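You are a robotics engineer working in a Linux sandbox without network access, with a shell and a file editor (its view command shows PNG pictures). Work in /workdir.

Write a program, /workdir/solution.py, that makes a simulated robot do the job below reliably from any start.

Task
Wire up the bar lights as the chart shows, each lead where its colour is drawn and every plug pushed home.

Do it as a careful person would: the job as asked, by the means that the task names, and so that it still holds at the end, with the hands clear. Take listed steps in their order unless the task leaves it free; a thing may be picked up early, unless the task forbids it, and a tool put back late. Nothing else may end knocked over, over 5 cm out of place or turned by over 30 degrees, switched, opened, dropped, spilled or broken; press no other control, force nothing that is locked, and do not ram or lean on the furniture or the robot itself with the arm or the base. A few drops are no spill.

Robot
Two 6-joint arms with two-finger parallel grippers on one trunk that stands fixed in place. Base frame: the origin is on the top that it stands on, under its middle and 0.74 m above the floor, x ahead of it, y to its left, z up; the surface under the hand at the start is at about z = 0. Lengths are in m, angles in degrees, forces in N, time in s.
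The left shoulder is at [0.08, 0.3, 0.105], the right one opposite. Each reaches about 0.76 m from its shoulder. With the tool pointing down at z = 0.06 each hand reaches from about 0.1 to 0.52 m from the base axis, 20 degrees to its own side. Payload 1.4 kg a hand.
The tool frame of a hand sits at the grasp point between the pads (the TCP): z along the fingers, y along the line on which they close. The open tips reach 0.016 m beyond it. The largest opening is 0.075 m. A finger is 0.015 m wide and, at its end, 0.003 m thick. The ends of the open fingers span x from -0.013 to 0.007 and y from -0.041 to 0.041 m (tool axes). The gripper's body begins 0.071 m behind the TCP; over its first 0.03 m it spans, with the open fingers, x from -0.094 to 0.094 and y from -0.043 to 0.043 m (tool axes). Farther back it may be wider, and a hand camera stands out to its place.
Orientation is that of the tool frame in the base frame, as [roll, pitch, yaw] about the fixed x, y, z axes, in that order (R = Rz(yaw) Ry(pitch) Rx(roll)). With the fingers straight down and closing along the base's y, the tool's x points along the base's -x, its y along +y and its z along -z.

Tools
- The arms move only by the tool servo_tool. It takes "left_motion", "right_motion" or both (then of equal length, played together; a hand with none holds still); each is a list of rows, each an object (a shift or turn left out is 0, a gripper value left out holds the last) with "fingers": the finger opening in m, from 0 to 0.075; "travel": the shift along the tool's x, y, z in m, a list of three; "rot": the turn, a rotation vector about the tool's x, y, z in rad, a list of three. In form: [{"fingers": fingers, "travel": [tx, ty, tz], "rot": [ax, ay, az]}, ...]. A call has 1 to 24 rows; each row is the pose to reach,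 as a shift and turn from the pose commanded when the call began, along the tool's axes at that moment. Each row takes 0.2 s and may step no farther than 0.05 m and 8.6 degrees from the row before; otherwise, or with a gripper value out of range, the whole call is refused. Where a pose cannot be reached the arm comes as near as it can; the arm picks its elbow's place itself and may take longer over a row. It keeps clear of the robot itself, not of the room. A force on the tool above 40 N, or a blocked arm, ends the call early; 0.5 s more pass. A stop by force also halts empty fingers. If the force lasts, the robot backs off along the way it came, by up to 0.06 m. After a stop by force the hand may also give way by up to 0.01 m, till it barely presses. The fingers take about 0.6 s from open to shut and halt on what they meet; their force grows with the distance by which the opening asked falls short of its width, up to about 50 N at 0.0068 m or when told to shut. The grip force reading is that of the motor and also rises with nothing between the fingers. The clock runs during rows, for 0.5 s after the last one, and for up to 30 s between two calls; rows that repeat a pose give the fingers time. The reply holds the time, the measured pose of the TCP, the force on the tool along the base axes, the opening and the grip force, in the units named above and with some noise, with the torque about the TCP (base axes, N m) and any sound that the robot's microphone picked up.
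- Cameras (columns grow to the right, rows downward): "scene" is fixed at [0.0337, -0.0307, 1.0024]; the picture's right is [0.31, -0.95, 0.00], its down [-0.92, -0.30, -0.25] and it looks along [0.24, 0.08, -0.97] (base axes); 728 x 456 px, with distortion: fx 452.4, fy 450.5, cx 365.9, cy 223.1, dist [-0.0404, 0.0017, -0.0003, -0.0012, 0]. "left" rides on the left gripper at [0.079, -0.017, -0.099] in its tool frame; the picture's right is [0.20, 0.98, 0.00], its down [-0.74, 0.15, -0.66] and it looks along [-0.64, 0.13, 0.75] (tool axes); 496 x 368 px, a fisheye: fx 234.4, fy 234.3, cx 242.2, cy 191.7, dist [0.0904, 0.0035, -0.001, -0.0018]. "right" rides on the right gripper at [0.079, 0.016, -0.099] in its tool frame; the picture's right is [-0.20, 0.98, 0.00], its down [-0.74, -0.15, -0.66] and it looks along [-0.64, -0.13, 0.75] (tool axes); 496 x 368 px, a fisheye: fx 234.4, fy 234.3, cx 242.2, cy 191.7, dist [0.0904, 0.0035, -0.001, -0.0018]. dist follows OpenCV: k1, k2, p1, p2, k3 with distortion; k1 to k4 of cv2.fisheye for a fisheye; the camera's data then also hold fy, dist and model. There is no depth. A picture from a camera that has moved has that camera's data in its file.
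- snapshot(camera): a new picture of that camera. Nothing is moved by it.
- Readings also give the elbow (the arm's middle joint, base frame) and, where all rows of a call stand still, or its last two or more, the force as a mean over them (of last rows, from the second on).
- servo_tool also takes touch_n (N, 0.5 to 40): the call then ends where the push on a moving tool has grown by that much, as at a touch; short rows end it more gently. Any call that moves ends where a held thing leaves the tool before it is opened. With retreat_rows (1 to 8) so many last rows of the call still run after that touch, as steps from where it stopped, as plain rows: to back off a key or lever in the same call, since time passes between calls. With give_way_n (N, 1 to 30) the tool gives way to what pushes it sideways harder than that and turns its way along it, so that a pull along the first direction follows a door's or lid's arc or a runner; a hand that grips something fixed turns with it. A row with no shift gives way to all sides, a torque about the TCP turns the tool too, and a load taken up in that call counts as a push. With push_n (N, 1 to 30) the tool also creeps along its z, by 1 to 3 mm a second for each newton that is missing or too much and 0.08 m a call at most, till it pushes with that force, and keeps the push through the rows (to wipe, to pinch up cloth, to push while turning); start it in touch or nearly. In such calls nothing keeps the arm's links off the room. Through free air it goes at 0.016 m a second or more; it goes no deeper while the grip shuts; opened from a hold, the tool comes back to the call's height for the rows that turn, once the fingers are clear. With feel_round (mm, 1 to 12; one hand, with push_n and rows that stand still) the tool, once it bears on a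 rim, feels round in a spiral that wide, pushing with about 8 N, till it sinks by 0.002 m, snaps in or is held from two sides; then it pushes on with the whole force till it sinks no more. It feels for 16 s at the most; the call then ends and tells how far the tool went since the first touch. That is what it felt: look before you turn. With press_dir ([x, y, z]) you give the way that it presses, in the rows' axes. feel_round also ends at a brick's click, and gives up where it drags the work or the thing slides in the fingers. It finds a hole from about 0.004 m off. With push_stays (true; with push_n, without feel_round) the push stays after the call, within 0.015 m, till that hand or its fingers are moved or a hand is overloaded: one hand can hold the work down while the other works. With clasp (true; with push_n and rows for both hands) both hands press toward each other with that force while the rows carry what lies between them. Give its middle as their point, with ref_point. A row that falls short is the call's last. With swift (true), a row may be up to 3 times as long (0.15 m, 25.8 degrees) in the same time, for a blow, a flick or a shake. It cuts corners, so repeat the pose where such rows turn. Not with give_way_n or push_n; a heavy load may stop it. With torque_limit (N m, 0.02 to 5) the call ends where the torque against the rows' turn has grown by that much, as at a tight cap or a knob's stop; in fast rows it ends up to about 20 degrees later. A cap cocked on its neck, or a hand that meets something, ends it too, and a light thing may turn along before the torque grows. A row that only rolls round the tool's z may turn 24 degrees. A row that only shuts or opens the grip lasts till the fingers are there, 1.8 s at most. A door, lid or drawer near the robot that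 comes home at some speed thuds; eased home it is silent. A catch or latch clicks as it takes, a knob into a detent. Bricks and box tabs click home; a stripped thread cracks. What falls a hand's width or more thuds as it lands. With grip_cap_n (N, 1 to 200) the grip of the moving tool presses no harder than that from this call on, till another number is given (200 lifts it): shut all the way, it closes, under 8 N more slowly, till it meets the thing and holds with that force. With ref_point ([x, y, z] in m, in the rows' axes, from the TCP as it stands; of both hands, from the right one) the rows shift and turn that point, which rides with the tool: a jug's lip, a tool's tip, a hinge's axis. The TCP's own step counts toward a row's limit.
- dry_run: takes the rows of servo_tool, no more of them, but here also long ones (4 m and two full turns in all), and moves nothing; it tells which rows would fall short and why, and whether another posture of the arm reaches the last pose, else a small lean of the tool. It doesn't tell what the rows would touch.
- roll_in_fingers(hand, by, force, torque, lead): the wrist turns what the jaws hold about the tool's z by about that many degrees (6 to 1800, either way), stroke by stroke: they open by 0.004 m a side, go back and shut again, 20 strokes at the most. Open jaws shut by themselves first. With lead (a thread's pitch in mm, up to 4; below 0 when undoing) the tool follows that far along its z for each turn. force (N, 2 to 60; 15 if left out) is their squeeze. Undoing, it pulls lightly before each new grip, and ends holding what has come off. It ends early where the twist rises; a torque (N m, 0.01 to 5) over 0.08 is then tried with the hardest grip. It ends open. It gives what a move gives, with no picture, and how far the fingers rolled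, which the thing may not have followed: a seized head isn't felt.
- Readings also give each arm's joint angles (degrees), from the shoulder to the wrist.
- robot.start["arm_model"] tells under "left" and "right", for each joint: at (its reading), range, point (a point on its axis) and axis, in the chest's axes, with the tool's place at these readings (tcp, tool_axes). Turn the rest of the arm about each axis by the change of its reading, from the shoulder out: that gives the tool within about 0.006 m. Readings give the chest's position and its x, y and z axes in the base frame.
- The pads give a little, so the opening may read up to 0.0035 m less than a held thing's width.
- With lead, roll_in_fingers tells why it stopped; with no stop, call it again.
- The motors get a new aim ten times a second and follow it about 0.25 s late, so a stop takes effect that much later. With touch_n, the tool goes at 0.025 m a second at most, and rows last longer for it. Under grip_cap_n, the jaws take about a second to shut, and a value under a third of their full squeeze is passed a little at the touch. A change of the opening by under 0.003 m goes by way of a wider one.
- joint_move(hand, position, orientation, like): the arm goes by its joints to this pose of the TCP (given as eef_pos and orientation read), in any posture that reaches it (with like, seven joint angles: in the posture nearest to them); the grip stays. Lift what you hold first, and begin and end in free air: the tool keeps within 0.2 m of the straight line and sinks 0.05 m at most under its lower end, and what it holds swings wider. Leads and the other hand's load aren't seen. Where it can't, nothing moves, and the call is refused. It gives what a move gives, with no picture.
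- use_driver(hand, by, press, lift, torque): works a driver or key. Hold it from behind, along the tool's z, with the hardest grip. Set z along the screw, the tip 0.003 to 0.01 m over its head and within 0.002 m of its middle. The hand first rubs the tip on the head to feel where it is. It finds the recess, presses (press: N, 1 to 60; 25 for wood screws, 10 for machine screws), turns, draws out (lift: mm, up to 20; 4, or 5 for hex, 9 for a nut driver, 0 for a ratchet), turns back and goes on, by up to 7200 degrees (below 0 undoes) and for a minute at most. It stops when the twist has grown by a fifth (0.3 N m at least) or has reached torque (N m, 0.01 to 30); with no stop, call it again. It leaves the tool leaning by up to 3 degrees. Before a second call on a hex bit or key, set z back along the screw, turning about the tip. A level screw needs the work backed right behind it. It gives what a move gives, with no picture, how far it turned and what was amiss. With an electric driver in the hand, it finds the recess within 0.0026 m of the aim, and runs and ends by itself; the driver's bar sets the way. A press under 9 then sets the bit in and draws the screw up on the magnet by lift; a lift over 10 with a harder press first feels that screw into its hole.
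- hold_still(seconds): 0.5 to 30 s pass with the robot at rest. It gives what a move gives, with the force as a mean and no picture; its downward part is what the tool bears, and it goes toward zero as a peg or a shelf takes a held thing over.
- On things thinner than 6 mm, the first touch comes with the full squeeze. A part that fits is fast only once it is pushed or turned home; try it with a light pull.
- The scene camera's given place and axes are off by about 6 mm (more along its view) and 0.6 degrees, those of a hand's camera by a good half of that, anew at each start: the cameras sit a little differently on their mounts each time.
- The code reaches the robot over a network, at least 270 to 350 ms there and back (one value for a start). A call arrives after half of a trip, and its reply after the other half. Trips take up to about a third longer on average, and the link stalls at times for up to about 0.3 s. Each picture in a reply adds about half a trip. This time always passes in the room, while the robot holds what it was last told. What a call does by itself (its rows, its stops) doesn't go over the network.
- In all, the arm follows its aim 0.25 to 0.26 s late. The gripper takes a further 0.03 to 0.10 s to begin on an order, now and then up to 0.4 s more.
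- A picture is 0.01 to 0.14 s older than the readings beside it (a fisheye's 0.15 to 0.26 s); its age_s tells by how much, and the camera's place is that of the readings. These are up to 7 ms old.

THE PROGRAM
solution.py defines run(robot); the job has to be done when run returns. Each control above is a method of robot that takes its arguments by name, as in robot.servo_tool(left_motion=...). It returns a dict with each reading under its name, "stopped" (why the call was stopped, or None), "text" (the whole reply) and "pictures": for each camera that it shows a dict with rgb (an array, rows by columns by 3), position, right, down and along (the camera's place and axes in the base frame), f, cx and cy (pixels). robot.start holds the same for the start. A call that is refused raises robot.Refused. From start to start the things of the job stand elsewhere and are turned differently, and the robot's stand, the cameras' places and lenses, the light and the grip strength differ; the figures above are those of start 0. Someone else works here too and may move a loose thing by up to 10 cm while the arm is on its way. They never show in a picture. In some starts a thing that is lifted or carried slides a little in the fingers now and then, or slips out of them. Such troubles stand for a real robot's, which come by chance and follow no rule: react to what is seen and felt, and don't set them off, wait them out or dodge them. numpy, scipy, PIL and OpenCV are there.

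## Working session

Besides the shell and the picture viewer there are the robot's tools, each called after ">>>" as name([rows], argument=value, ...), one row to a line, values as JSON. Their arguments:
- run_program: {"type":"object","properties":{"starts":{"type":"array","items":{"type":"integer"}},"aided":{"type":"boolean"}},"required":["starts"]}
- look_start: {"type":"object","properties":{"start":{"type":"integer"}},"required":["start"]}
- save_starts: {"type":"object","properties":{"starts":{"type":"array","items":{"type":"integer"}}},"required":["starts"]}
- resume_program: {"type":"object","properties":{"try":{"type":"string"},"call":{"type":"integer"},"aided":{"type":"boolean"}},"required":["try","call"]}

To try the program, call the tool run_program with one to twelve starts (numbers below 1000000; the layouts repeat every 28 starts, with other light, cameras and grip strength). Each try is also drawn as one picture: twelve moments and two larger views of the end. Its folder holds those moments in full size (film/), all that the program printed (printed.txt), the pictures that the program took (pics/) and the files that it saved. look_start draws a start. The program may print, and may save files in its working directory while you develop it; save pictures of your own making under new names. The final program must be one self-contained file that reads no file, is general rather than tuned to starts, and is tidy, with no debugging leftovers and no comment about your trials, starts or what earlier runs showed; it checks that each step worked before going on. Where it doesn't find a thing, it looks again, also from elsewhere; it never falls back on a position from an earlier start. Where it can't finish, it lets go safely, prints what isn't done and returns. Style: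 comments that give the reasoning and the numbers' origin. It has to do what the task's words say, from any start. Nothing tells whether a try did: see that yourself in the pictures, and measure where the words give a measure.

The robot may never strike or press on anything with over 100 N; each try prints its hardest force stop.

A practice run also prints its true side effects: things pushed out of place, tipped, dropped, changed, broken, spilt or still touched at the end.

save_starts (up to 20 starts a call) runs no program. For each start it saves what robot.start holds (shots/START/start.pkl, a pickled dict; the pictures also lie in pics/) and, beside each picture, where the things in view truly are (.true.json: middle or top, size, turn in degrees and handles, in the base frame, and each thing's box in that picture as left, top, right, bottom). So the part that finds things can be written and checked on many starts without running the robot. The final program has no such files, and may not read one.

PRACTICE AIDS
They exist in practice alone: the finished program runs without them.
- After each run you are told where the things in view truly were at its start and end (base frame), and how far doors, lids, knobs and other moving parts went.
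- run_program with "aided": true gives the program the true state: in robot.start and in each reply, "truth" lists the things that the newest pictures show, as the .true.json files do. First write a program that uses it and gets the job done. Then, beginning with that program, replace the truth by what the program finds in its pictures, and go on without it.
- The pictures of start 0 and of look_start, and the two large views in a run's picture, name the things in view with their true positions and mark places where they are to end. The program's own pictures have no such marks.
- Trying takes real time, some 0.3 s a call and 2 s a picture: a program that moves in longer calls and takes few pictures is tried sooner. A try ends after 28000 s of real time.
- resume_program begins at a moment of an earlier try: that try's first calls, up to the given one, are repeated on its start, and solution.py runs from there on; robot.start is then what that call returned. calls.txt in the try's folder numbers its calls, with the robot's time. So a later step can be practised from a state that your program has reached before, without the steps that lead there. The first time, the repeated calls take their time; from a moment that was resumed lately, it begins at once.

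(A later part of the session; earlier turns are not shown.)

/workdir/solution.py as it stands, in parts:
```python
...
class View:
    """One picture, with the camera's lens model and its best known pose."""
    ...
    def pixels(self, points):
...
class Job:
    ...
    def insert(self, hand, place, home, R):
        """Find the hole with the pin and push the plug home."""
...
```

```bash
cd /workdir && for d in runs/03[0-4]_start*; do cmp -s solution.py $d/solution.py || echo "differs $d"; done; echo checked $(ls -d runs/03[0-4]_start* | wc -l); grep -l "Not done" runs/03[0-4]_start*/printed.txt; cat runs/03[0-4]_start*/printed.txt | sort | uniq -c; echo --- last ten; for n in $(seq 218 227); do echo "$n: $(cat runs/03?_start$n/printed.txt | tr '\n' ' ')"; done; ls runs/030_start205/pics | grep -E '^2(7[5-9]|8[0-9])_.*png'; ls runs/034_start227/pics | grep png | tail -16; grep -n "def inspect" -A48 solution.py; grep -n "SNUG" solution.py
```

```text
checked 28
      2 Trying again: a plug was pulled out of its socket.
     11 Trying again: the fingers didn't close on the plug alone.
      9 Trying again: the plug isn't where it was.
      4 Trying again: the plug slipped out of the fingers.
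--- last ten
218: Trying again: the fingers didn't close on the plug alone. 
219: Trying again: the fingers didn't close on the plug alone. 
220: 
221: 
222: 
223: 
224: 
225: Trying again: the fingers didn't close on the plug alone. 
226: 
227: 
275_right.png
280_right.png
282_right.png
284_right.png
286_right.png
404_right.png
406_right.png
419_right.png
422_left.png
424_left.png
426_left.png
428_left.png
430_left.png
432_left.png
443_left.png
445_left.png
447_left.png
449_left.png
451_left.png
454_right.png
456_right.png
1788:    def inspect(self, sockets):
1789-        """Look at these sockets from above, and push again any plug that isn't known to be home."""
1790-        view = None
1791-        for socket in sockets:
1792-            shorts = []
1793-            for aside in (-0.025, 0.03, -0.05):
1794-                y = socket.place[1] + aside
1795-                if view is None or abs(view.p[1] - socket.place[1]) > 0.05 or aside != -0.025:
1796-                    hand = self.hands[int(y < 0)]
1797-                    self.travel(hand, np.array([self.front_x - 0.02, y, OVERHEAD]),
1798-                                attitude(0, 20, -10 * hand.side * (abs(y) < 0.1)), WIDE)
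1799-                    view = self.look(hand)
1800-                short = standing_out(view, socket.colour, socket.place)
1801-                socket.filled = short is not None or ring_ray(view, socket.place) is None
1802-                shorts += [short] * (short is not None)
1803-                if not socket.filled or shorts and np.mean(shorts) < SNUG - 0.0004:
1804-                    break
1805-            short = np.median(shorts) if shorts else 0.0
1806-            socket.home &= socket.filled and short < LOOSE
1807-            if socket.filled and (short > SNUG or not socket.home) and socket.tries < TRIES:
1808-                self.push_again(socket, short)
1809-                view = None
1810-
1811-    def step(self):
1812-        """Do the next thing that is due. Returns False when nothing more can be done."""
1813-        filled = [s for s in self.sockets if s.filled]
1814-        doubtful = [s for s in filled if not s.home and s.tries < TRIES]
1815-        wanted = [s for s in self.sockets if not s.filled and s.tries < TRIES]
1816-        colours = {s.colour for s in wanted if self.loose_plugs(s.colour)}
1817-        unseen = [s for s in wanted if s.colour not in colours and not (colours and s.colour in self.missed)]
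1818-        if any(hand.popped for hand in self.hands):
1819-            for hand in self.hands:
1820-                hand.popped = False
1821-            self.inspect(filled)
1822-        elif doubtful:
1823-            self.inspect(doubtful)
1824-        elif unseen:
1825-            self.search(min(unseen, key=lambda s: s.tries))
1826-        elif colours:
1827-            self.next_plug(colours)
1828-        else:
1829-            self.inspect(filled)
1830-            return (any(hand.popped for hand in self.hands)
1831-                    or any(not s.home and s.tries < TRIES for s in self.sockets))
1832-        return True
1833-
1834-    def wire_up(self):
1835-        for _ in range(len(self.sockets) * TRIES):
1836-            try:
1161:SNUG, LOOSE = 0.0018, 0.004
1803:                if not socket.filled or shorts and np.mean(shorts) < SNUG - 0.0004:
1807:            if socket.filled and (short > SNUG or not socket.home) and socket.tries < TRIES:
```

View /workdir/runs/034_start227/film.png

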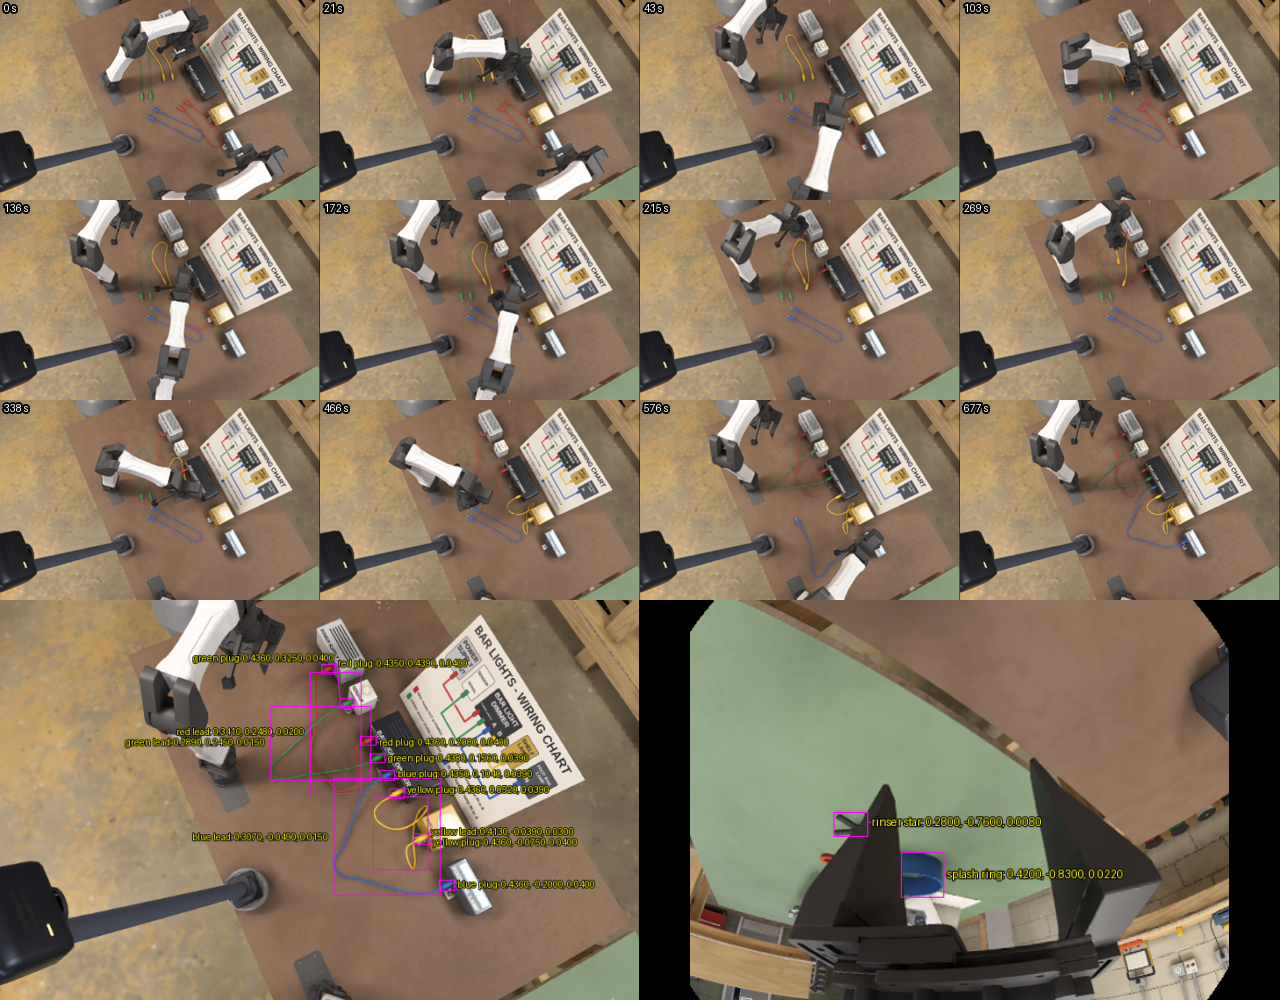

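```bash
cd /workdir && cat runs/030_start205/pics/282_right.json | head -c 900; echo; sed -n 1155,1200p solution.py; python3 - <<'E'
import json,glob,re,numpy as np,cv2,sys
sys.path.insert(0,'.')
import solution as S
# nth snapshot call <-> nth picture
calls=[l.split() for l in open('runs/030_start205/calls.txt')]
snaps=[c for c in calls if c[-1]=='snapshot']
pics=sorted(p for p in glob.glob('runs/030_start205/pics/*.png') if not p.split('/')[-1].startswith('000'))
print(len(snaps),len(pics))
sel=[(s,p) for s,p in zip(snaps,pics) if 270<=int(s[0])<=292]
for s,p in sel: print(s,p)
ims=[cv2.putText(cv2.imread(p),f'call {s[0]} {s[1]}s',(120,24),0,0.7,(0,255,255),2) for s,p in sel if 'scene' not in p][-6:]
while len(ims)<6: ims.append(ims[0]*0)
cv2.imwrite('v/stop205.png',np.vstack([np.hstack(ims[:3]),np.hstack(ims[3:])]))
# close-ups of the green sensor plug
tiles=[]
for run,pt in (('034_start227',[0.448,0.325,0.04]),('032_start217',[0.448,0.225,0.04]),('034_start224',[0.448,0.225,0.04])):
    best=[]
    for p in sorted(glob.glob(f'runs/{run}/pics/*_left.png'))[-6:]:
        d=json.load(open(p[:-4]+'.json')); d['rgb']=cv2.imread(p)
        v=S.View(d); best.append((abs(v.p[1]-pt[1]),p,v))
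    _,p,v=min(best,key=lambda b:b[0]); u=v.pixels(np.array(pt)).astype(int); print(run,p,u)
    im=cv2.copyMakeBorder(v.rgb,80,80,80,80,0)[u[1]+80-55:u[1]+80+55,u[0]+80-55:u[0]+80+55]
    tiles.append(cv2.putText(cv2.resize(im,None,fx=4.5,fy=4.5,interpolation=cv2.INTER_CUBIC),run,(5,22),0,0.7,(0,255,255),2))
cv2.imwrite('v/green_end.png',np.hstack(tiles))
E
```

```text
{"position": [0.2298, 0.0582, 0.1812], "right": [-0.5679, 0.8211, 0.0568], "down": [0.394, 0.2105, 0.8946], "along": [0.7227, 0.5305, -0.443], "f": 234.4, "cx": 242.2, "cy": 191.7, "fy": 234.3, "dist": [0.0904, 0.0035, -0.001, -0.0018], "model": "fisheye", "age_s": 0.234}
          (0.20, 0.08, 0.12, -100, 5, 0), (0.37, 0.00, 0.12, -80, 15, 0))
PARKED = (0.24, 0.47, 0.16, 40, 10, 0)
HOVER = 0.06                             # lifts a carried plug over those that are in their sockets
OVERHEAD = 0.115                         # keeps the fingers over the lamps' bulbs
# A tug on its lead draws a plug out by 2 to 3 mm before the socket lets go. A hand camera judges that
# depth to about 1 mm from overhead, and to 2 mm from just behind the plug.
SNUG, LOOSE = 0.0018, 0.004
TRIES = 30                               # grips and searches for each socket; a tangle can take a dozen


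class Setback(Exception):
    """A step didn't work out; its plug is then looked for and tried again."""


class Socket:
    def __init__(self, number, place, colour):
        self.number, self.place, self.colour = number, place, colour
        self.filled = False              # whether a plug is in it
        self.home = False                # whether that plug is known to be all the way in
        self.tries = 0
        # How far a taut lead may hold the hand off its aim. Each newton makes about 4 mm, and the
        # lead's other plug comes out at about 10 N.
        self.pull = 0.025

    def __str__(self):
        return f'socket {self.number + 1} from the left ({self.colour})'


class Job:
    def __init__(self, robot):
        self.robot = robot
        self.hands = [Hand(robot, 'left'), Hand(robot, 'right')]
        self.working = None              # the hand that isn't parked
        self.sockets, self.devices, self.front_x = [], [], np.inf
        self.views = []                  # the latest pictures, the newest first
        self.moves = 0                   # how often leads have been handled
        self.loose = []                  # plugs believed to lie on the table
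        self.last_seen = {}              # for each colour, where one of its plugs last lay
        self.missed = set()              # colours searched for in vain since the last plug went in
        self.failed = []                 # grips that didn't work, as (where, style)
        self.laid = []                   # plugs as they were laid down
        self.styles = grip_styles()

    # ---------------------------------------------------------- getting about

    def solids(self):
124 124
['270', '470.0', 's', 'snapshot'] runs/030_start205/pics/310_right.png
['272', '472.5', 's', 'snapshot'] runs/030_start205/pics/312_right.png
['274', '475.5', 's', 'snapshot'] runs/030_start205/pics/314_right.png
['276', '477.9', 's', 'snapshot'] runs/030_start205/pics/316_right.png
['282', '485.6', 's', 'snapshot'] runs/030_start205/pics/322_right.png
['285', '490.3', 's', 'snapshot'] runs/030_start205/pics/325_right.png
['287', '494.7', 's', 'snapshot'] runs/030_start205/pics/327_right.png
['289', '499.3', 's', 'snapshot'] runs/030_start205/pics/330_right.png
034_start227 runs/034_start227/pics/443_left.png [391 112]
032_start217 runs/032_start217/pics/338_left.png [214  99]
034_start224 runs/034_start224/pics/422_left.png [273 121]
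```

View /workdir/v/stop205.png

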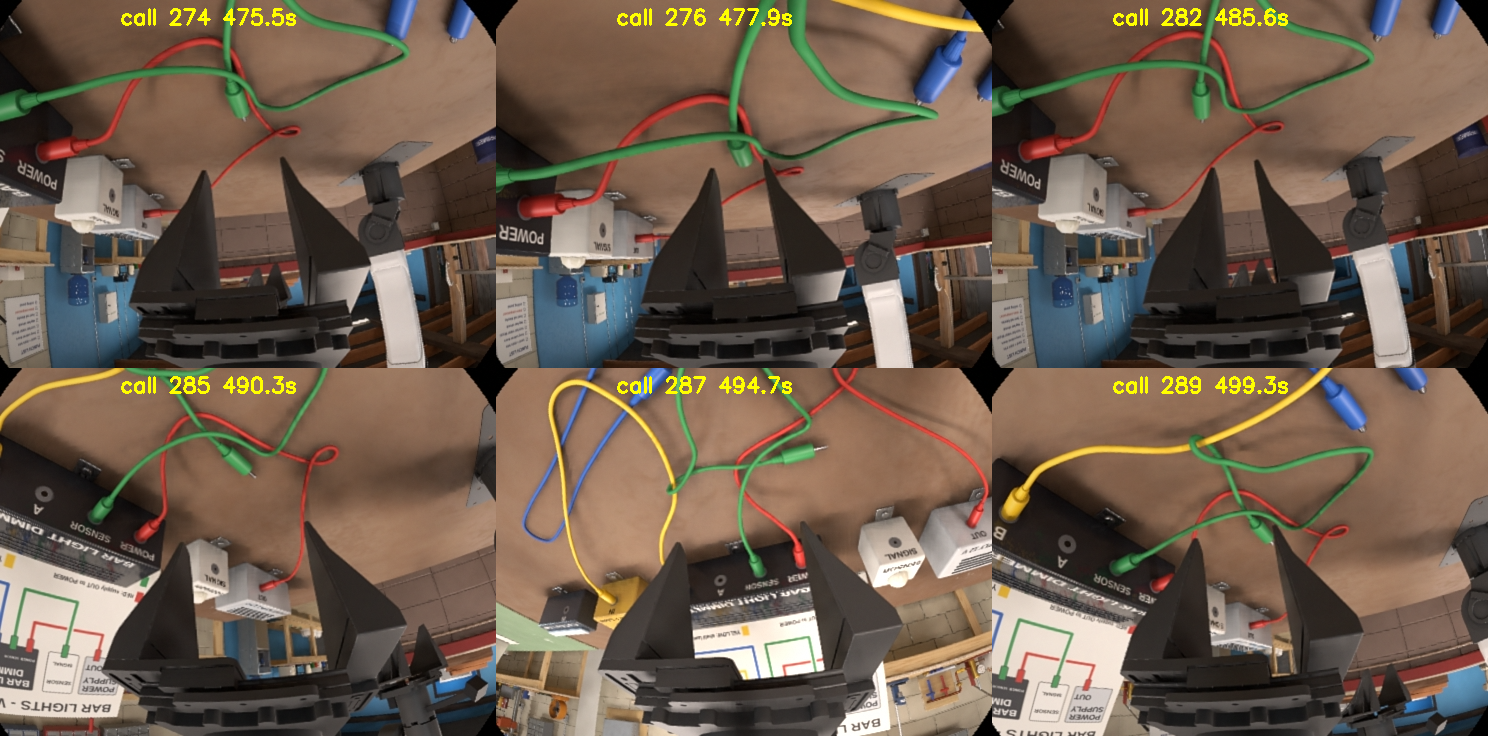

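View /workdir/v/green_end.png

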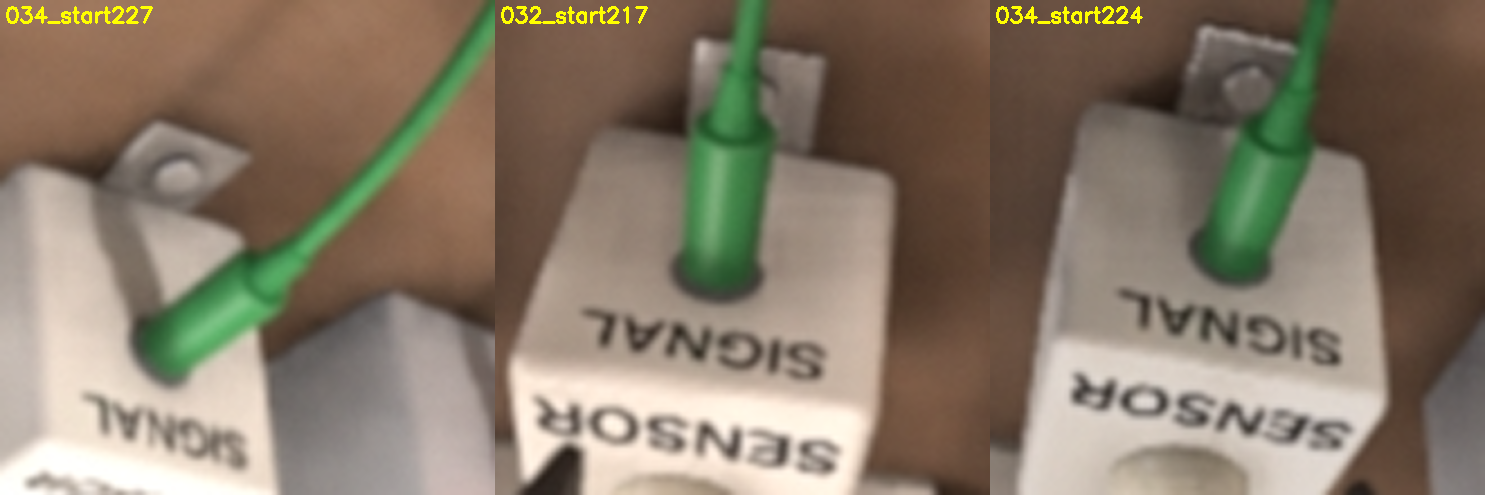

